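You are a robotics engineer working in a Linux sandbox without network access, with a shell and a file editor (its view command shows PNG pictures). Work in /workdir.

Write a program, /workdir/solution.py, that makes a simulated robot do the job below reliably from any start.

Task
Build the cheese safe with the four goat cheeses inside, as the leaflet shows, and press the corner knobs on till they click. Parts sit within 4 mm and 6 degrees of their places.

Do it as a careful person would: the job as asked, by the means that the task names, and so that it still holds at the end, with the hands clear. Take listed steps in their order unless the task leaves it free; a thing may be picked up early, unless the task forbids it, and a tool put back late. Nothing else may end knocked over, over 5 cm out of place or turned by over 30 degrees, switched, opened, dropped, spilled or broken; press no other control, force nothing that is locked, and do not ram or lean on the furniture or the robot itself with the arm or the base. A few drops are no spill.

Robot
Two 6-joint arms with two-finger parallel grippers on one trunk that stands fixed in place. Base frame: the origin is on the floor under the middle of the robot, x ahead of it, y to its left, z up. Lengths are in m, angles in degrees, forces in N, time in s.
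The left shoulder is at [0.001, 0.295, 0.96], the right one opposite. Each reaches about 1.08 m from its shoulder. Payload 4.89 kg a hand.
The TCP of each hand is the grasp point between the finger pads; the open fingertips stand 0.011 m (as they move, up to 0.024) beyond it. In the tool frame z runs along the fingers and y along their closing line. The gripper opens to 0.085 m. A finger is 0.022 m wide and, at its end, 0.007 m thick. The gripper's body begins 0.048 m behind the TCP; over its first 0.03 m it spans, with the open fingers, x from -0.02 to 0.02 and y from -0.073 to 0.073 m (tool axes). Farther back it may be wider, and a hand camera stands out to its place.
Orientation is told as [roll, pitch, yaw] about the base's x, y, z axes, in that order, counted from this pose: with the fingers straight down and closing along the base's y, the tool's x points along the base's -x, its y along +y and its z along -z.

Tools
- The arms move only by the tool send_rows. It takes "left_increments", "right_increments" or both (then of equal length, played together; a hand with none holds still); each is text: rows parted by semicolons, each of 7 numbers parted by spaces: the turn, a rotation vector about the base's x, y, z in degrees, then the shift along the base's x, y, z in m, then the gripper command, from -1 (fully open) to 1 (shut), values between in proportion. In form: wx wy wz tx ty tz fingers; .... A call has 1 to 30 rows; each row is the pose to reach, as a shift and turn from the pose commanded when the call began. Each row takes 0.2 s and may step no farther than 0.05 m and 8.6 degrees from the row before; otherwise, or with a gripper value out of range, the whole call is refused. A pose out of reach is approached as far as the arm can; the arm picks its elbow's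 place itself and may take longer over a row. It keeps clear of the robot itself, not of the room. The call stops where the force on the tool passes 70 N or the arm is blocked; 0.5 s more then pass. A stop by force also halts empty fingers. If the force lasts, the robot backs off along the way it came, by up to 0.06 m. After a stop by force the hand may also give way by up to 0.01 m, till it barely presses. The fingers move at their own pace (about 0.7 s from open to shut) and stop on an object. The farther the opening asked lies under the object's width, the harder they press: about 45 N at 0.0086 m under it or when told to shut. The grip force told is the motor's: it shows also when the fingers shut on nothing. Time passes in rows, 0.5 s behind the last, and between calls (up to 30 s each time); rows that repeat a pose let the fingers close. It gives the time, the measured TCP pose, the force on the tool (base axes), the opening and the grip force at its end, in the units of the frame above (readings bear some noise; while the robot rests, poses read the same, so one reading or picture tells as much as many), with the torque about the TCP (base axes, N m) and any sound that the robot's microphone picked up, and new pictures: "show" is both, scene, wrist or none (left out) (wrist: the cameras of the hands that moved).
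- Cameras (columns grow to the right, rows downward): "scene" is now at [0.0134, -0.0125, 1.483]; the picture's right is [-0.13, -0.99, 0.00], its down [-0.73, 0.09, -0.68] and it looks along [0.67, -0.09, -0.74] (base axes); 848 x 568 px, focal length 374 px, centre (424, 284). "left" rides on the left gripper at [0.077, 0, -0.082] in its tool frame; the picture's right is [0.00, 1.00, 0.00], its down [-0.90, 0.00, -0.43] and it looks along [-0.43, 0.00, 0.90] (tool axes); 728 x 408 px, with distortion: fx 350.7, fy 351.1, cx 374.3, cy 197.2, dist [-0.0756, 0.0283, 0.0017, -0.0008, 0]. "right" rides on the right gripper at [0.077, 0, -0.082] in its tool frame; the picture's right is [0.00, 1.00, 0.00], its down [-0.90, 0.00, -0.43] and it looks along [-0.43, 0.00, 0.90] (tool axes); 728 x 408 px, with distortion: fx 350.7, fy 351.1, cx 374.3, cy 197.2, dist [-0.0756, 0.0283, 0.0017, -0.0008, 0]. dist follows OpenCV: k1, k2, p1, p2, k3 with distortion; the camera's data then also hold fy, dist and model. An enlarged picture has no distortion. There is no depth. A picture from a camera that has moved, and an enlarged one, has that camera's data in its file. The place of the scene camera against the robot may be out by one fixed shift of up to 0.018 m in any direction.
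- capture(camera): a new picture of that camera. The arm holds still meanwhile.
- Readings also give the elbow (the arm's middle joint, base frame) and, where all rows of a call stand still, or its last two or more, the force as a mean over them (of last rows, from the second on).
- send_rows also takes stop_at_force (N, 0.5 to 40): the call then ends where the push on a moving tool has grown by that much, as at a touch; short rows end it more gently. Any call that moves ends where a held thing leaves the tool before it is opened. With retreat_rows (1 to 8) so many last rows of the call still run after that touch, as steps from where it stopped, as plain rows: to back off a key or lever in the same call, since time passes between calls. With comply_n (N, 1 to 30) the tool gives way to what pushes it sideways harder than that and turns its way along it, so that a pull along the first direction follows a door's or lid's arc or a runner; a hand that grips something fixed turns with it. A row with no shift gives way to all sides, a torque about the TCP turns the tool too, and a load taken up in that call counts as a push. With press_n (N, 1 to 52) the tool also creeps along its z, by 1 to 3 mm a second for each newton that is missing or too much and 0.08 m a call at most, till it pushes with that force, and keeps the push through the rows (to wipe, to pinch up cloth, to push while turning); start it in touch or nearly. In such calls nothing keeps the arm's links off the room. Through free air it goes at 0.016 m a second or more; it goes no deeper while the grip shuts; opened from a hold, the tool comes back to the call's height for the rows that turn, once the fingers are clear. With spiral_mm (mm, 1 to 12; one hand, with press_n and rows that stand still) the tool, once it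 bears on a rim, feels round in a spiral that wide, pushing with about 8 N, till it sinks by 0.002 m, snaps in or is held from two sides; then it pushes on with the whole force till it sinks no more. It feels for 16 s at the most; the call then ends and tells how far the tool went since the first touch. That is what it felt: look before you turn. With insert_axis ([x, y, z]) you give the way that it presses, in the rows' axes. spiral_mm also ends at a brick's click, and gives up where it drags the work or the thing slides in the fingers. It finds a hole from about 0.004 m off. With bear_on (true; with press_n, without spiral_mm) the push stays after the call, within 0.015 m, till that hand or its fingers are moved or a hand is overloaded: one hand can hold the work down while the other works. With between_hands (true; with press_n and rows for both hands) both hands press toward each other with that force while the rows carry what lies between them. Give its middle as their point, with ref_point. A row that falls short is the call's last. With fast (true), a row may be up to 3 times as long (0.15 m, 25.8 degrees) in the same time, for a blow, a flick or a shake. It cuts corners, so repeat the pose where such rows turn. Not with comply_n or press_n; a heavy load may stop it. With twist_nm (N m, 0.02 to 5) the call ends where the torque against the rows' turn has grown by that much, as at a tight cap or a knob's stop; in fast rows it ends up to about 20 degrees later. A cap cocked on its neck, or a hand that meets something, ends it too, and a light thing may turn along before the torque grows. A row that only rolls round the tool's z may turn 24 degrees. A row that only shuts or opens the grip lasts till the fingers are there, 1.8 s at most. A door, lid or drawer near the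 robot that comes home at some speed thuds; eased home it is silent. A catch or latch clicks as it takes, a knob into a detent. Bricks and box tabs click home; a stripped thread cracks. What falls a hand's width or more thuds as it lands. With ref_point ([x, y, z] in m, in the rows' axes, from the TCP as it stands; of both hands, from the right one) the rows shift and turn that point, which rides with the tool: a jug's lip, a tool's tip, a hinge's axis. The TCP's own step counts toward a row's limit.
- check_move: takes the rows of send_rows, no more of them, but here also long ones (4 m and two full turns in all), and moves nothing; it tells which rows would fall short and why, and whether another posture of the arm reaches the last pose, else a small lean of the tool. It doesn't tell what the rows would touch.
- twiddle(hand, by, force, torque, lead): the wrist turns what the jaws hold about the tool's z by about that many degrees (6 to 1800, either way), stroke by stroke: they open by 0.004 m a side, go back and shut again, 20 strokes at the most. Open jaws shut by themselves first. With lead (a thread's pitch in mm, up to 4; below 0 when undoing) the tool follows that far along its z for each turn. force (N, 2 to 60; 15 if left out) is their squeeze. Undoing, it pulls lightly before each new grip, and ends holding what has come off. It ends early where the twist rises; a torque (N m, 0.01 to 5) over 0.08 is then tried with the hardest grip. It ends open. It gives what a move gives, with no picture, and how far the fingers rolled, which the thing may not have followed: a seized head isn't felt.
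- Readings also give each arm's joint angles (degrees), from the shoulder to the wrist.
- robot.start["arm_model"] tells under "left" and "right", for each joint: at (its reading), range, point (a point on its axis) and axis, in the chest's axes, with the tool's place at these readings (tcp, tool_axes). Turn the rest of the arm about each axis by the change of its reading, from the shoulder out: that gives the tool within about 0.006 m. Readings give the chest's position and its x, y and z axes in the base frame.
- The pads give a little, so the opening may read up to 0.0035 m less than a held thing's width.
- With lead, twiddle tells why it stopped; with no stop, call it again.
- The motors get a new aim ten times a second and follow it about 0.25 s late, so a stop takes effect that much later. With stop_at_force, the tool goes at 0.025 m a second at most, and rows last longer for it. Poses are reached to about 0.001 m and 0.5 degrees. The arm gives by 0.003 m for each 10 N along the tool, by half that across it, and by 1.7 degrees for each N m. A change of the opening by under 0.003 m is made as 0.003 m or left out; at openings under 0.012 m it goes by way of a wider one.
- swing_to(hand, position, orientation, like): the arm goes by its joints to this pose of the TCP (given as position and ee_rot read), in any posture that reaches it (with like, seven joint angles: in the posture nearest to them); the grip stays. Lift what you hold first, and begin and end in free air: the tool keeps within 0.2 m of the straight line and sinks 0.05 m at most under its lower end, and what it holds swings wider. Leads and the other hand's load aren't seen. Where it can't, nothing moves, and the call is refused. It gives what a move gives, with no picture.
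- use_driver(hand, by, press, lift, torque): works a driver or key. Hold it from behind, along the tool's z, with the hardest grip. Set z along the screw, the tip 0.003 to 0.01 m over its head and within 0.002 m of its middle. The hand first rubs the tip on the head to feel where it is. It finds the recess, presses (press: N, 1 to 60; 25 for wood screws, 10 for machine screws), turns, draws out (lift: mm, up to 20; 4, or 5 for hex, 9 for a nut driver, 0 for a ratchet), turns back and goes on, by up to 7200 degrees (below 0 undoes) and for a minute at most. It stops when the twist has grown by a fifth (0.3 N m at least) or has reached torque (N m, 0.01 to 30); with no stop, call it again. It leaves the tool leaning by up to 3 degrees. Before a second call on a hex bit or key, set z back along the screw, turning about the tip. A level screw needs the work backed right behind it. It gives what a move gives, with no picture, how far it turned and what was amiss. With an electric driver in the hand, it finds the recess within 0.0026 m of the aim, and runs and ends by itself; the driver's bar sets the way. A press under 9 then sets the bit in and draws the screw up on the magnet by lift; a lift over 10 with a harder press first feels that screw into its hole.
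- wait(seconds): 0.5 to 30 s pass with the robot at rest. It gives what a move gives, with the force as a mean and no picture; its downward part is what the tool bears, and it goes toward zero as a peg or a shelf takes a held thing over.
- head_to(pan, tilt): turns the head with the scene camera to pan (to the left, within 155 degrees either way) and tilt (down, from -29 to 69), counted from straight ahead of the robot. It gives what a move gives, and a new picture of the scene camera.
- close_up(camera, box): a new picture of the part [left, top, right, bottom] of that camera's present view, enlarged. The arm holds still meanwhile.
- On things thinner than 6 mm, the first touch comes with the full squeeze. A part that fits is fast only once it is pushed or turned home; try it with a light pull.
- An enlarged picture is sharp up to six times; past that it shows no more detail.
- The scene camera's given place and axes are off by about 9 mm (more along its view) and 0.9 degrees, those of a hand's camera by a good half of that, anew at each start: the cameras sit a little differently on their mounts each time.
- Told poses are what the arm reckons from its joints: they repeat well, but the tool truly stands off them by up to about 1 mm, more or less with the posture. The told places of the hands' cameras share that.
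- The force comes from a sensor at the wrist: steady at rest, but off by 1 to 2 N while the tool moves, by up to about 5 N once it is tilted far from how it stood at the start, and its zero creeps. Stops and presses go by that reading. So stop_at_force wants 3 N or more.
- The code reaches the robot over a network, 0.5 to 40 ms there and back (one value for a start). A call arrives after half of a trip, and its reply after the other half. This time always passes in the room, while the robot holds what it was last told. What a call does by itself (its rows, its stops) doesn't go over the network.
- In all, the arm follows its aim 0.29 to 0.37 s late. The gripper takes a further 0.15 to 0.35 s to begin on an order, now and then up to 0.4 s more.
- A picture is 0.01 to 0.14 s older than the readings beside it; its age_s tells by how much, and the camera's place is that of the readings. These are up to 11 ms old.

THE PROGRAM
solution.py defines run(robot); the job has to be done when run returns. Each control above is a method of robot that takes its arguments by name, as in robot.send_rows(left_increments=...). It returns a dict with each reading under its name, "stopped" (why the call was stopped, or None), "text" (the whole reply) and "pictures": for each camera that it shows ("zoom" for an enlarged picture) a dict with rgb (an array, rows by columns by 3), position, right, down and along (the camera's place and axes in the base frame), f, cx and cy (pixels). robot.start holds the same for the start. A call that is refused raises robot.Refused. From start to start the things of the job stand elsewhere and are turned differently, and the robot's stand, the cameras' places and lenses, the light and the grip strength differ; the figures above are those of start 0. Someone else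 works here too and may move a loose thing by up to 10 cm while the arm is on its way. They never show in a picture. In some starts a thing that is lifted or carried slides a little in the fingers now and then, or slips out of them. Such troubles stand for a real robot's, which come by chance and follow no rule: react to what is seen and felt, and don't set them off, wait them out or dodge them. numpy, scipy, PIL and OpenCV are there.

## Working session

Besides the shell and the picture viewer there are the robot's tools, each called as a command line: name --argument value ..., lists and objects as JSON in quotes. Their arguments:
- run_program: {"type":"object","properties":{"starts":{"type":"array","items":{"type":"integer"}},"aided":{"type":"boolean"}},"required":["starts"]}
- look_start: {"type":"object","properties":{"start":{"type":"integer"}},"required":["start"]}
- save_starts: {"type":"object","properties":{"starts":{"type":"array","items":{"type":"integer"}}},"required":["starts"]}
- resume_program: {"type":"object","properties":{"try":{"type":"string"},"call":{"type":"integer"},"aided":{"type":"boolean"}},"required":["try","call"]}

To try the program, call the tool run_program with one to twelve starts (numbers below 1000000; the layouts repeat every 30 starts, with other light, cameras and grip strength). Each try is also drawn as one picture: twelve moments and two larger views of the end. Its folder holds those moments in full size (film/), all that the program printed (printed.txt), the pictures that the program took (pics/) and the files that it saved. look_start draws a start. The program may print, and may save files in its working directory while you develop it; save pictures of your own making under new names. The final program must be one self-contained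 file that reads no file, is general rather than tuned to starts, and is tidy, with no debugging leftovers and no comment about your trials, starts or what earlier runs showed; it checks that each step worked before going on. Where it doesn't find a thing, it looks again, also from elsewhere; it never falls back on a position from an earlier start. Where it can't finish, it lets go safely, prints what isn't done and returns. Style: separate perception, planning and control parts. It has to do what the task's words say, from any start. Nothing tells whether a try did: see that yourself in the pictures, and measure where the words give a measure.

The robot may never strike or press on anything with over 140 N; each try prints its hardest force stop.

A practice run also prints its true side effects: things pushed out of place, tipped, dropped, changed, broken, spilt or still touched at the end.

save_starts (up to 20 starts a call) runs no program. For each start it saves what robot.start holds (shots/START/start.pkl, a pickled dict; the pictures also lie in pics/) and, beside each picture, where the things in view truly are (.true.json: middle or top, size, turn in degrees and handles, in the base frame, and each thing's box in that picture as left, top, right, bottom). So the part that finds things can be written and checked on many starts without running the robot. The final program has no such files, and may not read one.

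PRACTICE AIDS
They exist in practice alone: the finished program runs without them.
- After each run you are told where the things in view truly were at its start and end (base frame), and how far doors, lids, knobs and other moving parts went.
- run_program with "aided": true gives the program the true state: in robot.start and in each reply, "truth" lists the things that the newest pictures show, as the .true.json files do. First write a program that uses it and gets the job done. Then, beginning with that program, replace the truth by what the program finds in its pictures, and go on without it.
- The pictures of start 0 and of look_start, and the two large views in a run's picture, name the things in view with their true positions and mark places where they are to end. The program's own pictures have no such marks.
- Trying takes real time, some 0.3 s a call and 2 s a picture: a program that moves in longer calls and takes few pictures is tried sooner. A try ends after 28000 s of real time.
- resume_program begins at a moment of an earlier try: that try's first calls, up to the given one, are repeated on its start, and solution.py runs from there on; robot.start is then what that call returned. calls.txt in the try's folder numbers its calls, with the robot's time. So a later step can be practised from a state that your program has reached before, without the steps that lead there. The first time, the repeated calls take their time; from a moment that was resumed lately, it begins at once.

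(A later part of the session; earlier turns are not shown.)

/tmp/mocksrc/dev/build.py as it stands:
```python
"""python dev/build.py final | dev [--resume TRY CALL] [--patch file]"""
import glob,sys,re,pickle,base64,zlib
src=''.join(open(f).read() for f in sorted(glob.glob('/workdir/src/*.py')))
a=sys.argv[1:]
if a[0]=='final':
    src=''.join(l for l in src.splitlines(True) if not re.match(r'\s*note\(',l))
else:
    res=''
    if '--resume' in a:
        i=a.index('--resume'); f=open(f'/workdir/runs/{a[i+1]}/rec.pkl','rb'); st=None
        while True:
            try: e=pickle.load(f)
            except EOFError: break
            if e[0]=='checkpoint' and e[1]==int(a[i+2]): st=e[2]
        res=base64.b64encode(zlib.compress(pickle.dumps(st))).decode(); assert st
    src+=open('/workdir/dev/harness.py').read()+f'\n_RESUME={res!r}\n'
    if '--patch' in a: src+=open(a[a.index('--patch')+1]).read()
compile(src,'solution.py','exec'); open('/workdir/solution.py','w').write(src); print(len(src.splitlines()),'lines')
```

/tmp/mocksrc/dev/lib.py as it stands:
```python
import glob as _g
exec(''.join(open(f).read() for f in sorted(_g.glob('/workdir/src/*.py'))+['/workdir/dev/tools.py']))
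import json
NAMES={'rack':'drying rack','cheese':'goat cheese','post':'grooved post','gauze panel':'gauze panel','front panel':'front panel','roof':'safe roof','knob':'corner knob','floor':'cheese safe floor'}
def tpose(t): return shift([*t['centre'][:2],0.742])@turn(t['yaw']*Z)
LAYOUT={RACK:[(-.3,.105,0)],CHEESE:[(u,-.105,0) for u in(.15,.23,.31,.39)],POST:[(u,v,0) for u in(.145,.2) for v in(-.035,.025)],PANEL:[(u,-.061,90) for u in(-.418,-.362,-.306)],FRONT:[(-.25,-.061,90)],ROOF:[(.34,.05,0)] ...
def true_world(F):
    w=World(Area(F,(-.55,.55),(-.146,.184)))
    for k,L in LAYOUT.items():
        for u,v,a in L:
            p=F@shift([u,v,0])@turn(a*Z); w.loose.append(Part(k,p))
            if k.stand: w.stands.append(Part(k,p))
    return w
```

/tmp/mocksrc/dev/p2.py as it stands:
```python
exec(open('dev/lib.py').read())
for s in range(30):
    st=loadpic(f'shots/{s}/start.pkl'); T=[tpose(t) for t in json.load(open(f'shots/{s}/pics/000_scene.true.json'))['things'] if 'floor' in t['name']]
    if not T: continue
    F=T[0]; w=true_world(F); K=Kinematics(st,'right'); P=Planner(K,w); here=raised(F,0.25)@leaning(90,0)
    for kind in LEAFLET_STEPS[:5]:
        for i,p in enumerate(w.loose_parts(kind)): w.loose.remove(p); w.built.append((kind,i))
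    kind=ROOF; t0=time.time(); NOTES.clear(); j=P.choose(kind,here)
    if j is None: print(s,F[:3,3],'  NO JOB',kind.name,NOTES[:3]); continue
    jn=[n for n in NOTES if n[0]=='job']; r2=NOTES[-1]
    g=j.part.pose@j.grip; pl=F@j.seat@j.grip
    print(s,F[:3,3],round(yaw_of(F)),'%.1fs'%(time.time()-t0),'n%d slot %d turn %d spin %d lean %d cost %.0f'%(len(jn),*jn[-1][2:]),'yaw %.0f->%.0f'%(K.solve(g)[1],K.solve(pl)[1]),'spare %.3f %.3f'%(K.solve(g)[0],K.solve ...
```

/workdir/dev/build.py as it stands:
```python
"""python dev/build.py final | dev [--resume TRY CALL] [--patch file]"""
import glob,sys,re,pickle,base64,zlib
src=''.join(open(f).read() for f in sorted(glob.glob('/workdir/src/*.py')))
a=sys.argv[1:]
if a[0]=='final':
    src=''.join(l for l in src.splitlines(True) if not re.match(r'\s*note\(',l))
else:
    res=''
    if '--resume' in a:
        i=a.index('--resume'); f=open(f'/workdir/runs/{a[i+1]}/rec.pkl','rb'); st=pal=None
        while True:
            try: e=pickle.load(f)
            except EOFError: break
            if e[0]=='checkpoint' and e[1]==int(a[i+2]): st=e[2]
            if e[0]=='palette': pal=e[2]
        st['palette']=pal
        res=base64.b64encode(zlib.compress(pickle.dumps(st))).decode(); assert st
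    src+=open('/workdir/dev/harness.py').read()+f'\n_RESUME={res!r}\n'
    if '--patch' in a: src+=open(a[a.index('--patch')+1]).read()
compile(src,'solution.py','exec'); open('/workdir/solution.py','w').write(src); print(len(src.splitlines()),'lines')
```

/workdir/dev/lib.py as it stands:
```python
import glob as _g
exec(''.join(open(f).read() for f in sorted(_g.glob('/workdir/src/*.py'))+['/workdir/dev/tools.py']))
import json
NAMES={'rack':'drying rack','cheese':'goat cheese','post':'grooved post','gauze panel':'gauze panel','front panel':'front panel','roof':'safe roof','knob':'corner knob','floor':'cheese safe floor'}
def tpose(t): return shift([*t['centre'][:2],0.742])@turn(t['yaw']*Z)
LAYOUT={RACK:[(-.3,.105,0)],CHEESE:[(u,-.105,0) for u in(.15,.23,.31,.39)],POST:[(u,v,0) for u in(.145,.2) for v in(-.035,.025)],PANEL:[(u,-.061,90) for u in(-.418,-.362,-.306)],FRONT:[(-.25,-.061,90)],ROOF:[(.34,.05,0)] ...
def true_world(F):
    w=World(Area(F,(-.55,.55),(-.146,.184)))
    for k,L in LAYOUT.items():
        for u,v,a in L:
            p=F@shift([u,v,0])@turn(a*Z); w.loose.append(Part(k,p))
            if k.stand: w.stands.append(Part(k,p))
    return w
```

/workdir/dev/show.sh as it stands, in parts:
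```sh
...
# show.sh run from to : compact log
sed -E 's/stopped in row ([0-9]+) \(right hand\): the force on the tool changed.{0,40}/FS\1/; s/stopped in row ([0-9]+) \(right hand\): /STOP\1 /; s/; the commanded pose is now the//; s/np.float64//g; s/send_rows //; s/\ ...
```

```bash
cd /workdir; cat runs/020_start349/printed.txt | cut -c1-220; wc -l runs/020_start349/calls.txt; grep -n "MISSED" runs/020_start349/log.txt; tail -5 runs/020_start349/log.txt | cut -c1-200
```

```text
mount (1.7 2.2 2.2 mm; 0.5 0.3 0.6) q 0.92 floor [ 0.8136 -0.2694  0.7433] err(0.8 0.0 1.3; yaw 90.0 tilt 0)
found {'rack': 1, 'chees': 4, 'post': 4, 'gauze': 3, 'front': 1, 'roof': 1, 'knob': 4}
drop plan {('rack', 0): 0.24, ('chee', 3): 0.24, ('post', 1): 0.17, ('gauz', 1): 0.25, ('gauz', 2): 0.25, ('fron', 0): 0.14, ('roof', 0): 0.23, ('knob', 2): 0.15, ('knob', 1): 0.25, ('knob', 0): 0.19}
DROPPED ('rack', 0) at 0.24 [-0.037   0.0565  0.0672]
Trying again: the rack has slipped out of the fingers.
Trying again: the cheese has slipped out of the fingers.
DROPPED ('chee', 3) at 0.24 [ 0.1122 -0.106   0.072 ]
Trying again: the cheese has slipped out of the fingers.
DROPPED ('post', 1) at 0.16 [ 0.0773 -0.1056  0.0611]
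Trying again: the post has slipped out of the fingers.
DROPPED ('gauz', 1) at 0.25 [-0.1635 -0.0282  0.1831]
Trying again: the gauze panel has slipped out of the fingers.
DROPPED ('gauz', 2) at 0.25 [-0.1886 -0.0459  0.1743]
Trying again: the gauze panel has slipped out of the fingers.
DROPPED ('fron', 0) at 0.13 [-0.3665 -0.0046  0.0519]
Trying again: the front panel has slipped out of the fingers.
DROPPED ('roof', 0) at 0.23 [ 0.2007 -0.0608  0.1672]
Trying again: the roof has slipped out of the fingers.
 MISSED knob [ 0.6933 -0.2293  0.7704]
DROPPED ('knob', 0) at 0.18 [-0.1332 -0.1015  0.1971]
Trying again: the knob has slipped out of the fingers.
 MISSED knob [ 0.6484 -0.241   0.7718]
DROPPED ('knob', 1) at 0.25 [-0.0753  0.0748  0.1795]
Trying again: the knob has slipped out of the fingers.
DROPPED ('knob', 2) at 0.14 [-0.1381 -0.0846  0.1973]
FAILED knob the knob has slipped out of the fingers
The cheese safe is built.
end: calls 581 t 1167.6 cpu 245
581 runs/020_start349/calls.txt
842: MISSED knob [ 0.6933 -0.2293  0.7704]
1009: MISSED knob [ 0.6484 -0.241   0.7718]
 placed knob 0 q 1.00/78 (-0.2 -0.2 0.2 mm; 0.0 -0.0 0.0) err(0.1 -149.6 0.4; yaw -13.9 tilt 0)
 placed knob 1 q 0.00/0 (0.0 0.0 0.0 mm; -0.0 -0.0 -0.0) err(150.1 -149.6 0.4; yaw -13.9 tilt 0)
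 placed knob 2 q 0.00/0 (0.0 0.0 0.0 mm; -0.0 -0.0 -0.0) err(150.1 0.4 0.4; yaw -13.9 tilt 0)
 placed knob 3 q 1.00/66 (-0.3 0.7 0.2 mm; -0.0 -0.0 -0.0) err(0.1 0.4 0.4; yaw -13.9 tilt 0)
end: calls 581 t 1167.6 cpu 245
```

```bash
cd /workdir; sed -n 825,900p runs/020_start349/log.txt | grep -v -E "facings" | sed -E 's/np.float64//g; s/ M \[[^]]*\]//' | cut -c1-230
```

```text
  guesses knob [0.5849 0.4979]
 suspect knob q 0.87/186 uvh [-0.111  -0.0576  0.0132] tilt 95 yaw 82 err [ 95.2 -23.6   3.5] true tilt 0
 suspect knob q 0.93/162 uvh [-0.1204 -0.1186  0.0102] tilt 81 yaw -0 err [ 45.5 -60.1   0.5] true tilt 0
   #381 773.2 send_rows n5  [0.672, -0.2163, 0.8748] [0.0, -19.9, -35.1] F [0.3, 0.8, 0.6] w 0.0852 0.1  
   #382 capture
   #383 777.1 send_rows n15  [0.6366, -0.3014, 0.8746] [0.1, -40.2, 50.1] F [1.1, 3.3, -0.3] w 0.0852 0.2  
   #384 capture
 fallen knob rough 0.89 q 0.90 [168. 114.] moved (4.0 -2.7 2.2 mm; -5.3 -5.2 -0.0) uvh [-0.1089 -0.0564  0.01  ] tilt 87 yaw 76 err [ 97.6 -24.3   0.2] true tilt 0
  catches knob 4 134.129
  catches knob 7 32.0284
 catch knob cost 32 lean 15 skew 0 grip [-0.0032  0.0032  0.0237] tilt 15
   #385 783.4 send_rows n17  [0.6832, -0.2186, 0.8231] [0.2, -15.2, -44.9] F [-0.3, 0.4, 0.5] w 0.0321 0.1  
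   #386 capture
 fallen knob rough 0.90 q 0.97 [210.] moved (-0.4 -0.2 0.2 mm; -0.1 -0.4 -0.0) uvh [-0.1087 -0.0566  0.0105] tilt 87 yaw -12 err [ 97.6 -24.5   0.7] true tilt 0
  gone knob 0.1207 174.0 []
   #387 786.8 send_rows n3 {'stop_at_force': 4} [0.6866, -0.2224, 0.8071] [0.1, -15.3, -44.8] F [0.6, 0.9, 1.6] w 0.0321 0.0 stopped in row 2 (right hand): the force on the tool changed by as much as was asked; the  
 MISSED knob [ 0.6933 -0.2293  0.7704]
   #388 788.0 send_rows n3  [0.6832, -0.219, 0.8229] [-0.2, -15.6, -44.7] F [0.3, 0.0, 0.3] w 0.0321 0.1  
   #389 793.6 send_rows n24  [0.7699, -0.2724, 1.0428] [-0.1, -9.9, 115.1] F [0.2, 0.9, 0.5] w 0.0852 0.1  
   #390 capture
   #391 796.2 send_rows n9  [0.6596, -0.2537, 1.0431] [0.0, -10.0, 44.8] F [0.4, 0.5, 0.7] w 0.0852 0.0  
   #392 capture
   #393 798.8 send_rows n9  [0.6406, -0.1434, 1.0431] [-0.1, -10.1, -25.0] F [0.9, 0.8, 0.4] w 0.0852 0.1  
   #394 capture
  guesses knob [0.5929]
 suspect knob q 0.90/183 uvh [-0.1108 -0.0571  0.0126] tilt 95 yaw 86 err [ 95.8 -23.5   2.9] true tilt 0
   #395 803.4 send_rows n5  [0.6725, -0.216, 0.8747] [-0.2, -20.1, -35.0] F [0.1, 0.1, 0.7] w 0.0852 0.1  
   #396 capture
   #397 807.3 send_rows n15  [0.6363, -0.3007, 0.874] [0.2, -40.0, 49.9] F [1.0, 3.2, -0.8] w 0.0852 0.1  
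   #398 capture
 fallen knob rough 0.92 q 0.93 [171. 114.] moved (3.6 -1.9 2.0 mm; -3.0 -7.5 -0.0) uvh [-0.109  -0.0567  0.01  ] tilt 87 yaw 76 err [ 97.3 -24.4   0.3] true tilt 0
  catches knob 4 175.7353
  catches knob 7 64.9865
 catch knob cost 65 lean 45 skew 0 grip [-0.0112  0.0112  0.0228] tilt 45
   #399 814.1 send_rows n21  [0.6573, -0.1938, 0.8078] [-0.3, 45.1, 134.7] F [1.3, 0.3, 0.1] w 0.0324 0.0  
   #400 capture
 fallen knob rough 0.77 q 0.95 [198.] moved (0.5 0.4 -0.8 mm; 0.1 -0.5 -0.0) uvh [-0.1096 -0.0562  0.0096] tilt 87 yaw -12 err [ 97.2 -23.6  -0.2] true tilt 0
  found knob 11 0.6562 96.0 1
  gone knob 0.3143 105.0 [(0.65625)]
   #401 818.9 send_rows n3 {'stop_at_force': 4} [0.685, -0.2206, 0.7687] [0.2, 45.4, 135.0] F [0.9, 0.7, -0.2] w 0.0324 0.1  
   #402 820.4 send_rows n1  [0.685, -0.2207, 0.7687] [0.2, 45.4, 135.0] F [0.7, 0.8, -0.1] w 0.0195 31.6  
   #403 824.2 send_rows n13  [0.7127, -0.1211, 0.7815] [-0.1, 45.0, 135.1] F [1.4, 0.8, -0.1] w 0.0195 32.0  
   #404 825.9 send_rows n2 {'stop_at_force': 3} [0.7127, -0.1211, 0.7686] [-0.1, 45.1, 135.0] F [1.1, 0.7, 1.6] w 0.0195 32.2 stopped in row 2 (right hand): the force on the tool changed by as much as was asked; the  
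   #405 827.8 send_rows n4  [0.6854, -0.0935, 0.8072] [-0.1, 45.1, 135.1] F [1.4, 0.6, -0.2] w 0.0324 0.0  
   #406 830.1 send_rows n8  [0.7324, -0.2354, 1.0425] [0.2, -9.9, 115.1] F [0.1, 1.0, 1.3] w 0.0852 0.0  
   #407 capture
   #408 832.7 send_rows n9  [0.6236, -0.2167, 1.0431] [0.0, -10.0, 44.9] F [0.2, 1.1, 0.3] w 0.0852 0.1  
   #409 capture
   #410 835.3 send_rows n9  [0.6039, -0.1069, 1.0431] [-0.1, -10.0, -25.0] F [0.9, 0.9, 0.9] w 0.0852 0.0  
   #411 capture
  guesses knob [0.5578 0.506 ]
 suspect knob q 0.98/198 uvh [-0.1585  0.0358  0.009 ] tilt 90 yaw 93 err [127.7  75.9  -0.7] true tilt 0
 suspect knob q 0.88/156 uvh [-0.1206 -0.1188  0.0105] tilt 76 yaw 175 err [ 45.3 -60.1   0.8] true tilt 0
   #412 841.6 send_rows n5  [0.723, -0.1302, 0.8704] [0.2, -10.0, -35.0] F [0.0, 0.5, 0.4] w 0.0852 0.1  
   #413 capture
   #414 843.2 send_rows n4  [0.7006, -0.1269, 0.8706] [0.0, -20.2, -10.0] F [0.9, 1.0, 0.1] w 0.0852 0.0  
   #415 capture
 fallen knob rough 0.91 q 0.93 [174. 174.] moved (-1.8 0.5 0.8 mm; 1.1 1.7 -0.0) uvh [-0.1577  0.0358  0.0105] tilt 92 yaw 100 err [128.3  75.4   0.7] true tilt 0
  catches knob 16 62.5052
  catches knob 94 1.3437
 catch knob cost 1 lean 0 skew 0 grip [-0.      0.      0.0243] tilt 0
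   #416 846.6 send_rows n5  [0.7266, -0.1322, 0.8262] [-0.2, 0.0, -44.9] F [0.0, 0.5, 1.6] w 0.0315 0.0  
   #417 capture
 fallen knob rough 0.90 q 0.96 [207.] moved (0.6 0.1 0.8 mm; 0.7 0.4 -0.0) uvh [-0.157   0.0357  0.0098] tilt 93 yaw -180 err [128.8  74.8   0.1] true tilt 0
  gone knob 0.1296 162.0 []
   #418 851.2 send_rows n3 {'stop_at_force': 4} [0.7281, -0.1332, 0.7699] [-0.1, 0.4, -45.7] F [-0.3, 0.7, 1.4] w 0.0315 0.1  
   #419 852.5 send_rows n1  [0.7281, -0.1331, 0.7699] [-0.1, 0.4, -45.7] F [-0.4, 1.1, 1.6] w 0.0201 32.1  
   #420 855.9 send_rows n11  [0.7495, -0.059, 0.7828] [0.1, -0.1, -4.9] F [-0.1, 0.7, 0.3] w 0.0201 31.8  
   #421 857.6 send_rows n2 {'stop_at_force': 3} [0.7506, -0.0604, 0.7694] [0.1, -0.1, -5.0] F [0.4, 0.5, 1.3] w 0.0195 31.7 stopped in row 2 (right hand): the force on the tool changed by as much as was asked; the  
   #422 859.5 send_rows n4  [0.7504, -0.06, 0.8244] [0.1, -0.1, -5.0] F [-0.3, 0.7, 0.8] w 0.0315 0.0  
   #423 863.9 send_rows n18  [0.712, -0.2146, 1.0433] [-0.2, -9.9, 114.9] F [-0.3, 1.4, 1.2] w 0.0849 0.0  
   #424 capture
   #425 866.5 send_rows n9  [0.6025, -0.1949, 1.0435] [0.1, -10.0, 44.8] F [0.0, 0.8, 0.9] w 0.0849 0.1  
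```

```bash
cd /workdir; sed -n 995,1025p runs/020_start349/log.txt | grep -v -E "facings" | sed -E 's/np.float64//g; s/ M \[[^]]*\]//' | cut -c1-230; cat dev/harness.py | head -120
```

```text
   #476 972.7 send_rows n9  [0.6276, -0.2573, 0.8731] [-0.1, -19.9, 35.1] F [0.6, 1.7, 0.3] w 0.0852 0.0  
   #477 capture
 fallen knob rough 0.98 q 0.98 [120. 123.] moved (0.7 0.5 0.4 mm; -0.3 -0.5 0.0) uvh [-0.1361 -0.0959  0.0118] tilt 3 yaw 4 err [ 50.6 -33.9   2. ] true tilt 0
  job knob 1 45 330 5 109.8511
  option 62.7704 10
  job knob 1 45 15 10 110.8376
  option 63.2436 12
  job knob 1 45 285 15 120.4888
  option 62.8558 12
  job knob 1 45 90 -25 128.5761
   #478 978.9 send_rows n12  [0.6436, -0.2386, 0.8262] [-0.3, -4.9, -30.0] F [0.4, 1.3, 1.0] w 0.0381 0.0  
   #479 capture
 fallen knob rough 0.98 q 0.98 [147.] moved (0.8 0.1 0.1 mm; 0.3 -2.9 -0.0) uvh [-0.136  -0.0956  0.0118] tilt 3 yaw 45 err [ 50.9 -33.9   2.1] true tilt 0
   #480 981.8 send_rows n3 {'stop_at_force': 4} [0.6451, -0.2389, 0.8135] [-0.3, -5.2, -30.0] F [0.5, 0.8, 2.3] w 0.0381 0.1 stopped in row 2 (right hand): the force on the tool changed by as much as was asked; the  
 MISSED knob [ 0.6484 -0.241   0.7718]
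   #481 983.0 send_rows n3  [0.6444, -0.239, 0.8266] [0.2, -4.9, -30.0] F [0.2, 0.8, 0.8] w 0.0381 0.0  
   #482 988.2 send_rows n22  [0.7586, -0.2612, 1.0433] [0.1, -10.1, 115.1] F [-0.3, 1.1, 0.9] w 0.0852 0.1  
   #483 capture
   #484 990.8 send_rows n9  [0.6501, -0.243, 1.0429] [0.0, -10.4, 45.1] F [0.3, 1.3, 0.4] w 0.0852 0.0  
   #485 capture
   #486 993.3 send_rows n9  [0.6304, -0.1325, 1.0433] [-0.1, -10.2, -25.1] F [0.6, 0.6, 0.9] w 0.0852 0.1  
   #487 capture
  guesses knob [0.5361 0.4194 0.4119]
 suspect knob q 0.96/135 uvh [-0.1367 -0.0964  0.0109] tilt 4 yaw -38 err [ 49.9 -33.9   1.2] true tilt 0
 suspect knob q 0.61/69 uvh [-0.5968  0.2421  0.1096] tilt 54 yaw -33 err [-37.9 530.5  99.9] true tilt 0
 suspect knob q 0.54/72 uvh [-0.5734  0.229   0.1167] tilt 75 yaw -154 err [-30.5 504.7 106.9] true tilt 0
   #488 998.5 send_rows n5  [0.6452, -0.2395, 0.8726] [0.1, -10.0, -35.0] F [0.4, 1.0, 0.6] w 0.0852 0.0  
   #489 capture
   #490 1001.1 send_rows n9  [0.627, -0.2576, 0.8725] [0.1, -20.0, 34.8] F [0.9, 2.1, -0.3] w 0.0852 0.0  
   #491 capture
 fallen knob rough 0.99 q 0.99 [120. 123.] moved (0.1 0.6 1.2 mm; -0.5 -1.1 0.1) uvh [-0.1363 -0.0958  0.0121] tilt 3 yaw -38 err [ 50.5 -33.7   2.4] true tilt 0


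# ---- development harness ----
import pickle as _pk, time as _time, traceback as _tb, base64 as _b64, zlib as _zl
np.set_printoptions(precision=4,suppress=True,linewidth=250)
_KINDS={k.name:k for k in (FLOOR,*LEAFLET_STEPS)}
_NAMES={'rack':'drying rack','cheese':'goat cheese','post':'grooved post','gauze panel':'gauze panel','front panel':'front panel','roof':'safe roof','knob':'corner knob','floor':'cheese safe floor'}
class _S: n=0; log=None; truth=[]; verbose=False; notes=[]; t=0; quiet=False; cpu=0
def _log(*a,show=False):
    s=' '.join(str(x) for x in a)
    if _S.log: _S.log.write(s+'\n'); _S.log.flush()
    if (show or _S.verbose) and not _S.quiet: print(s)
def _d(a,b):
    r,v=difference(a,b); R=a[:3,:3].T
    return '(%.1f %.1f %.1f mm; %.1f %.1f %.1f)'%(*(1000*R@v),*(R@r))
def _true(name,pose,kind=None):
    k=_KINDS[name]; c=apply(pose,k.height/2*Z)
    T=[t for t in _S.truth if t['name']==_NAMES[name]]
    if not T: return ''
    t=min(T,key=lambda t:np.linalg.norm(c-t['centre']))
    e=1000*pose[:3,:3].T@(c-t['centre'])
    return 'err(%.1f %.1f %.1f; yaw %.1f tilt %s)'%(*e,(yaw_of(pose)-t['yaw']+180)%360-180,t['tilt'])
def _state(b):
    w=b.world
    return dict(mount=b.arm.mount,opening=b.arm.opening,strength=b.arm.strength,board=(w.board.pose,w.board.xs,w.board.ys),floor=w.floor,built=[(k.name,s) for k,s in w.built],
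                loose=[(p.kind.name,p.pose) for p in w.loose if not p.views],stands=[(p.kind.name,p.pose) for p in w.stands],kin=b.planner.kinematics.__dict__,kin2=b.planner.helper.kinematics.__dict__,
                last=w.last_seen,dropped=b.dropped,proud=w.proud)
def _pack(p): return {getattr(k,'name',k):np.uint8(np.round(np.log(c/1e-7+1)*16)) for k,c in p.chances.items()}
def _restore(b,s):
    b.arm.mount=s['mount']; b.arm.opening=s['opening']; b.arm.strength=s.get('strength',45)
    w=b.world=World(Area(*s['board'])); w.floor=s['floor']; ks=[Kinematics.__new__(Kinematics) for _ in range(2)]
    ks[0].__dict__.update(s['kin']); ks[1].__dict__.update(s['kin2']); b.planner=Rescue(*ks,w)
    w.built=[(_KINDS[k],i) for k,i in s['built']]; w.loose=[Part(_KINDS[k],p) for k,p in s['loose']]; w.stands=[Part(_KINDS[k],p) for k,p in s['stands']]
    w.last_seen=s['last']; b.dropped=s['dropped']; w.proud=s['proud']
    if 'palette' in s: w.palette=Palette.__new__(Palette); w.palette.chances={_KINDS.get(k,k):np.float32((np.exp(c/16)-1)*1e-7) for k,c in s['palette'].items()}
def _where(kind,pose,w):
    m=kind.shape.middle(pose); T=[t for t in _S.truth if t['name']==_NAMES[kind.name]]; s='uvh %s tilt %.0f yaw %.0f'%(apply(inverse(w.floor),m).round(4),tilt_of(pose),yaw_of(inverse(w.floor)@pose))
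    if T:
        t=min(T,key=lambda t:np.linalg.norm(m-t['centre'])); s+=' err %s true tilt %s'%((1000*(m-t['centre'])).round(1),t['tilt'])
    return s
def note(tag,*a):
    _S.notes.append((_S.n,tag,*a))
    if tag=='checkpoint':
        if _S.rec: _pk.dump(('checkpoint',_S.n,_state(a[0])),_S.rec); _S.rec.flush()
        _log('== call',_S.n,'t %.0f cpu %.0f'%(_S.t,_time.process_time()),'built',len(a[0].world.built))
    elif tag=='mount': _log('mount',_d(np.eye(4),a[0]),'q %.2f'%a[1].quality,'floor',a[1].pose[:3,3],_true('floor',a[1].pose),show=True)
    elif tag=='surveyed':
        w=a[0]
        if _S.rec: _pk.dump(('palette',-1,_pack(w.palette)),_S.rec)
        _log('found',{k.name[:5]:len(w.loose_parts(k)) for k in LEAFLET_STEPS},show=True)
        for p in w.loose: _log('  ',p.kind.name,(inverse(w.floor)@p.pose)[:3,3],round(yaw_of(inverse(w.floor)@p.pose),1),_true(p.kind.name,p.pose))
    elif tag=='loose': _log(' loose',a[0],'q %.2f/%.0f'%(a[1].quality,a[1].length),_d(a[2],a[1].pose),_true(a[0],a[1].pose))
    elif tag=='placed': _log(' placed',a[0],a[3],'q %.2f/%.0f'%(a[1].quality,a[1].length),_d(a[2],a[1].pose),_true(a[0],a[2]))
    elif tag=='held':
        job,held,tool,w=a; name=job.kind.name
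        _log(' held',name,'q %.2f/%.0f'%(held.quality,held.length),'vs grip',_d(tool@inverse(job.grip),held.pose),_true(name,held.pose))
    elif tag=='safe':
        safe,job,tool=a
        _log(' safe q %.2f/%.0f'%(safe.quality,safe.length),_true('floor',safe.pose),'part vs seat',_d(safe.pose@job.seat,tool@inverse(job.grip)))
    elif tag=='route': pass
    elif tag=='suspects':
        for fit in a[0]: _log(' suspect',a[1].name,'q %.2f/%.0f'%(fit.quality,fit.length),_where(a[1],fit.pose,a[2]))
    elif tag=='fallen':
        part,rough,fit,w=a; _log(' fallen',part.kind.name,'rough %.2f q %.2f'%(rough.quality,fit.quality),fit.shown.round(),'moved',_d(part.pose,fit.pose),_where(part.kind,fit.pose,w))
    elif tag=='catch': _log(' catch',a[0].kind.name,'cost %.0f lean %.0f skew %.0f'%(a[1],lean_of(a[2]),a[0].skew),'grip',a[0].grip[:3,3],'tilt %.0f'%lean_of(a[0].grip))
    elif tag=='missed': _log(' MISSED',a[0].kind.name,a[1][:3,3],show=True)
    elif tag=='mishap': _log(' MISHAP',a[0])
    else: _log(' ',tag,*[round(float(x),4) if isinstance(x,(float,np.floating)) else x for x in a],show=False)
_S.rec=None
class _Recorder:
    def __init__(s,robot):
        s._r=robot; s.start=robot.start; s.Refused=robot.Refused; s._save('start',{},robot.start)
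    def _save(s,name,kw,r):
        if r.get('truth'): _S.truth=r['truth']
        _S.t=r.get('t',_S.t)
        if _S.rec:
            q=dict(r); q['pictures']={c:{**p,'rgb':cv2.imencode('.png',np.ascontiguousarray(p['rgb']),[cv2.IMWRITE_PNG_COMPRESSION,1])[1]} for c,p in (r.get('pictures') or {}).items()}
            _pk.dump((name,kw,q),_S.rec); _S.rec.flush()
        if 'right_position' in r and name!='start':
            ex=[l for l in r['text'].split('\n') if not l.startswith(('left_','right_','chest','head','t:','right joints','left joints','stopped'))]
            h='left' if 'left_increments' in kw else 'right'; rows=kw.get(h+'_increments','').split(';')
            _log('   #%d %.1f %s %s%d'%(_S.n,r['t'],name,'L' if h=='left' else 'n',len(rows)),{k:v for k,v in kw.items() if 'incr' not in k} or '',r[h+'_position'],r[h+'_ee_rot'],'F',r[h+'_ft_force'],'M',r[h+'_moment'],'w',r[h+'_gripper_width'],r[h+'_gripper_force'],(r['stopped'] or '')[:90],ex or '')
        elif name!='start': _log('   #%d %s'%(_S.n,name))
    def __getattr__(s,name):
        def call(**kw):
            _S.n+=1
            r=getattr(s._r,name)(**kw); s._save(name,kw,r); return r
        return call
_run=run
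def run(robot):
    _S.log=open('log.txt','w'); _S.rec=open('rec.pkl','wb')
    if _RESUME:
        state=_pk.loads(_zl.decompress(_b64.b64decode(_RESUME)))
        def survey(b):
            _restore(b,state)
            if 'palette' in state: _pk.dump(('palette',-1,state['palette']),_S.rec)
        Builder.survey=survey
    try: _run(_Recorder(robot))
    except Exception: _log(_tb.format_exc(),show=True)
    except BaseException as e: _log('practice stop',type(e).__name__,show=True)
    _log('end: calls',_S.n,'t',_S.t,'cpu %.0f'%_time.process_time(),show=True)
```

```bash
cd /workdir; for r in 020_start348 020_start350; do cat runs/$r/printed.txt | cut -c1-160; grep -n -E "== call|fallen post|catches post|MISHAP" runs/$r/log.txt | tail -22 | cut -c1-200; done; cat dev/p2.py
```

```text
mount (1.0 6.6 -6.7 mm; -0.1 0.1 0.6) q 0.87 floor [ 0.8171 -0.2861  0.7416] err(-0.6 0.6 -0.4; yaw 90.1 tilt 0)
found {'rack': 1, 'chees': 4, 'post': 4, 'gauze': 3, 'front': 1, 'roof': 1, 'knob': 4}
drop plan {('chee', 3): 0.24, ('post', 0): 0.15, ('gauz', 0): 0.11, ('gauz', 2): 0.25, ('fron', 0): 0.14, ('roof', 0): 0.21, ('knob', 1): 0.2, ('knob', 0): 0.11
DROPPED ('chee', 3) at 0.24 [ 0.0923 -0.09    0.075 ]
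Trying again: the cheese has slipped out of the fingers.
DROPPED ('post', 0) at 0.12 [ 0.0856 -0.0463  0.0475]
Trying again: the post has slipped out of the fingers.
Trying again: a post can't be reached.
Trying again: a post can't be reached.
FAILED post a post can't be reached
Stopped because a post can't be reached.
Not in place: 1 x post, 3 x gauze panel, 1 x front panel, 1 x roof, 4 x knob.
end: calls 183 t 343.4 cpu 83
189: MISHAP the cheese has slipped out of the fingers
196:== call 65 t 127 cpu 35 built 4
255:== call 97 t 182 cpu 49 built 5
273: MISHAP the post has slipped out of the fingers
280:== call 106 t 205 cpu 52 built 5
305: fallen post rough 0.71 q 0.71 [891. 426.] moved (2.9 -3.5 0.7 mm; -1.9 -0.9 5.1) uvh [ 0.1825 -0.0014  0.0118] tilt 90 yaw 90 err [ 1.2  0.4 -2.6] true tilt 90
306:  catches post 0 10000.6087
335:== call 133 t 262 cpu 69 built 6
336:  catches post 0 10000.6087
360:== call 142 t 281 cpu 72 built 7
361:  catches post 0 10000.6087
371:  catches post 0 10000.6087
398:== call 155 t 304 cpu 76 built 8
399:  catches post 0 10000.6087
400: MISHAP a post can't be reached
407:== call 157 t 308 cpu 76 built 8
422: fallen post rough 0.87 q 0.87 [585. 831.] moved (-3.6 0.2 0.2 mm; 0.8 0.6 87.7) uvh [ 0.1819 -0.0037  0.0096] tilt 90 yaw -90 err [-0.8 -1.3 -4.8] true tilt 90
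423:  catches post 0 10010.8188
424: MISHAP a post can't be reached
431:== call 169 t 325 cpu 80 built 8
446: fallen post rough 0.82 q 0.81 [1074. 1071.] moved (0.8 -2.0 0.5 mm; -1.7 0.2 4.5) uvh [ 0.1826 -0.0036  0.0122] tilt 90 yaw 90 err [-0.6 -1.5 -2.1] true tilt 90
447:  catches post 0 10014.6474
mount (-0.1 -3.6 -2.1 mm; -0.2 0.1 0.2) q 0.87 floor [ 0.8071 -0.2721  0.742 ] err(0.0 -0.1 -0.0; yaw 89.5 tilt 0)
found {'rack': 1, 'chees': 4, 'post': 4, 'gauze': 3, 'front': 1, 'roof': 1, 'knob': 4}
drop plan {('rack', 0): 0.23, ('chee', 1): 0.13, ('post', 0): 0.18, ('gauz', 0): 0.18, ('gauz', 1): 0.2, ('fron', 0): 0.21, ('roof', 0): 0.24, ('knob', 1): 0.18
DROPPED ('rack', 0) at 0.23 [-0.0448  0.0391  0.0724]
Trying again: the rack has slipped out of the fingers.
DROPPED ('chee', 1) at 0.11 [ 0.2132 -0.1016  0.1842]
Trying again: the cheese has slipped out of the fingers.
DROPPED ('post', 0) at 0.15 [ 0.0754 -0.0746  0.0421]
Trying again: the post has slipped out of the fingers.
Trying again: a post can't be reached.
Trying again: a post can't be reached.
FAILED post a post can't be reached
Stopped because a post can't be reached.
Not in place: 1 x post, 3 x gauze panel, 1 x front panel, 1 x roof, 4 x knob.
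end: calls 190 t 350.6 cpu 79
177:== call 64 t 117 cpu 30 built 2
216:== call 84 t 152 cpu 38 built 3
242:== call 94 t 175 cpu 45 built 4
269:== call 104 t 196 cpu 49 built 5
287: MISHAP the post has slipped out of the fingers
294:== call 113 t 218 cpu 54 built 5
309: fallen post rough 0.92 q 0.92 [903. 423.] moved (-0.4 0.1 -0.2 mm; 0.1 0.3 91.2) uvh [ 0.1816 -0.0056  0.0117] tilt 88 yaw 92 err [ 0.7 -0.5 -0.3] true tilt 88
310:  catches post 0 10001.3045
339:== call 134 t 261 cpu 65 built 6
340:  catches post 0 10001.3045
364:== call 143 t 281 cpu 68 built 7
365:  catches post 0 10001.3045
405:== call 162 t 311 cpu 71 built 8
406:  catches post 0 10001.3045
407: MISHAP a post can't be reached
414:== call 164 t 314 cpu 72 built 8
429: fallen post rough 0.93 q 0.93 [906. 828.] moved (1.4 0.2 -0.1 mm; -0.3 -0.5 87.0) uvh [ 0.1813 -0.0061  0.0121] tilt 88 yaw 92 err [-0.1 -0.4  0.1] true tilt 88
430:  catches post 0 10001.2988
431: MISHAP a post can't be reached
438:== call 176 t 332 cpu 75 built 8
453: fallen post rough 0.91 q 0.91 [897. 816.] moved (2.2 0.8 0.2 mm; -0.8 -1.6 89.7) uvh [ 0.1815 -0.006   0.0118] tilt 88 yaw 92 err [ 0.2 -0.5 -0.3] true tilt 88
454:  catches post 0 10001.2526
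"""Offline test of the rescue planning on made-up fallen parts."""
exec(open('/workdir/dev/data.py').read())
def setup(n,upto):
    st=pickle.load(open(f'/workdir/shots/{n}/start.pkl','rb'))
    t=[t for t in json.load(open(f'/workdir/shots/{n}/pics/000_scene.true.json'))['things'] if 'floor' in t['name']][0]
    F=tpose(t); w=true_world(F); w.set_board(Area(F,(-.44,.44),(-.144,.184)))
    for k in LEAFLET_STEPS[:LEAFLET_STEPS.index(upto)]:
        w.loose=[p for p in w.loose if p.kind is not k]; w.built+=[(k,s) for s in range(len(k.slots))]
    return w,Rescue(Kinematics(st,'right'),Kinematics(st,'left'),w)
def lying(kind,rng):
    if kind is POST: R=turn(90*Y)@turn(90*rng.integers(4)*Z)
    elif kind in(PANEL,FRONT): R=turn(rng.choice((-90,90) if kind is PANEL else (-90,85))*X)
    elif kind in(KNOB,CHEESE): R=turn(90*Y)
    else: R=np.eye(4)
    R=turn(rng.uniform(0,360)*Z)@R; R[:3,3]=-R[:3,:3]@kind.shape.centre*(1,1,0); R[2,3]=-apply(R,kind.body.corners)[:,2].min(); return R
if __name__=='__main__':
  rng=np.random.default_rng(int(sys.argv[2])); kind={k.name[:4]:k for k in LEAFLET_STEPS}[sys.argv[1]]
  for it in range(int(sys.argv[3])):
    n=rng.integers(30); w,pl=setup(n,kind); ps=w.loose_parts(kind); p=ps[rng.integers(len(ps))]; w.lose(p)
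    for _ in range(1000):
        c=p.pose[:3,3]+rng.uniform(.2,1)*(w.floor[:3,3]-p.pose[:3,3])+rng.normal(0,.07,3)*(1,1,0); pose=shift(c)@lying(kind,rng); uv=apply(inverse(w.floor),c)
        if Obstacles(w.bodies()).gaps(apply(pose,kind.body.skin),.01).min()>0.0005 and -.13<uv[1]<.15 and abs(uv[0])<.42: break
    part=Part(kind,pose,(1,)); w.loose.append(part); NOTES.clear(); t=time.time(); here=shift(c+.3*Z)@DOWN
    job=pl.choose([part],here); how='usual'
    if job is None: job=pl.catch(part,pose); how='catch'
    if job is None: job=pl.removal(part); how='removal'
    if job is None:
        d=pl.drag(part); how='drag' if d else 'NONE'
        if d: how+=' %s'%apply(inverse(w.floor),kind.shape.middle(d[1]))[:2]; part.pose=d[1]; job=pl.catch(part,d[1])
    s=''
    if job is not None and how!='usual':
        T=job.approach()[2]; lifted=raised(T,pl.lift(part,T@inverse(job.grip))); s='lean %.0f skew %.0f grip tilt %.0f lift %.3f'%(lean_of(T),job.skew,lean_of(job.grip),lifted[2,3]-T[2,3])
        if kind.stand:
            mp,take=pl.meeting(job); r=pl.carry_route(job,lifted,mp@job.grip); s+=' route %s meet %s'%(r and len(r.rows),np.round(NOTES[-1][1:5],3))
            right=pl.kinematics.bodies(mp@job.grip,kind.hold.width); part.pose=mp
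            r=pl.helper.route(shift((.35,.55,1.2))@DOWN,backed_off(mp@take,.07),hand(wide_opening(kind)).skin,pl.obstacles(extra=right)); s+=' left %s'%(r and len(r.rows))
            lj=Job(part,take); sh=pl.showing(lj,mp@take); r=len(sh) and pl.helper.carry_route(lj,mp@take,sh[0]); s+=' show %d %s'%(len(sh),r and len(r.rows))
            if len(sh):
                part.pose=sh[0]@inverse(take); w.helper=pl.helper.kinematics.bodies(sh[0],kind.hold.width); s+=' retake %s'%(pl.choose([part],here) is not None)
                s+=' view %s'%[pl.viewpoint(part.middle,yaw_of(w.floor)+h,15,pl.obstacles(),.2) is not None for h in(10,110)]
        else:
            rest=pl.rest(job); r=pl.carry_route(job,lifted,raised(rest@job.grip,pl.lift(part,rest))); s+=' rest %s tilt %.0f lean %.0f route %s'%(apply(inverse(w.floor),rest[:3,3]),tilt_of(rest),lean_of(rest@job.grip),r and len(r.rows))
    print(n,uv[:2].round(3),how,s,'t %.1f'%(time.time()-t),flush=True)
```

```bash
cd /workdir; export OMP_NUM_THREADS=1 OPENBLAS_NUM_THREADS=1; python dev/build.py dev >/dev/null; cat /tmp/k2.py; grep -n "capture" runs/020_start350/log.txt | tail -6; python /tmp/k2.py 020_start350 186 188; cat dev/lib.py | grep -A22 LAYOUT | head -40
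```

```text
exec(open('/workdir/dev/data.py').read())
R,c=records(sys.argv[1]); idx=[i for i,e in enumerate(R) if e[0]=='capture']; print(idx)
sheet([cv2.imdecode(R[i][2]['pictures'][R[i][1]['camera']]['rgb'],1) for i in [idx[int(k)] for k in sys.argv[2:]]],2,'/workdir/view/a.png')
442:   #180 capture
444:   #182 capture
450:   #184 capture
452:   #186 capture
457:   #188 capture
459:   #190 capture
[2, 4, 6, 8, 10, 12, 14, 16, 18, 23, 25, 27, 29, 31, 33, 35, 37, 41, 44, 46, 51, 54, 56, 62, 64, 66, 68, 70, 72, 74, 76, 81, 84, 86, 91, 94, 96, 101, 104, 106, 111, 113, 115, 117, 119, 121, 123, 125, 129, 132, 134, 136, 140, 143, 145, 149, 151, 155, 162, 164, 166, 168, 170, 172, 174, 176, 178, 180, 182, 184, 186, 188, 190]
LAYOUT={RACK:[(-.3,.105,0)],CHEESE:[(u,-.105,0) for u in(.15,.23,.31,.39)],POST:[(u,v,0) for u in(.145,.2) for v in(-.035,.025)],PANEL:[(u,-.061,90) for u in(-.418,-.362,-.306)],FRONT:[(-.25,-.061,90)],ROOF:[(.34,.05,0)],KNOB:[(u,v,0) for u in(-.14,-.195) for v in(-.107,-.047)]}
def true_world(F):
    w=World(Area(F,(-.55,.55),(-.146,.184)))
    for k,L in LAYOUT.items():
        for u,v,a in L:
            p=F@shift([u,v,0])@turn(a*Z); w.loose.append(Part(k,p))
            if k.stand: w.stands.append(Part(k,p))
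    return wTraceback (most recent call last):
  File "/tmp/k2.py", line 3, in <module>
    sheet([cv2.imdecode(R[i][2]['pictures'][R[i][1]['camera']]['rgb'],1) for i in [idx[int(k)] for k in sys.argv[2:]]],2,'/workdir/view/a.png')
                                                                                   ~~~^^^^^^^^
IndexError: list index out of range
```

```bash
cd /workdir; export OMP_NUM_THREADS=1 OPENBLAS_NUM_THREADS=1; python /tmp/k2.py 020_start350 -3 -2 -4 -5 >/dev/null
```

```text
(no output)
```

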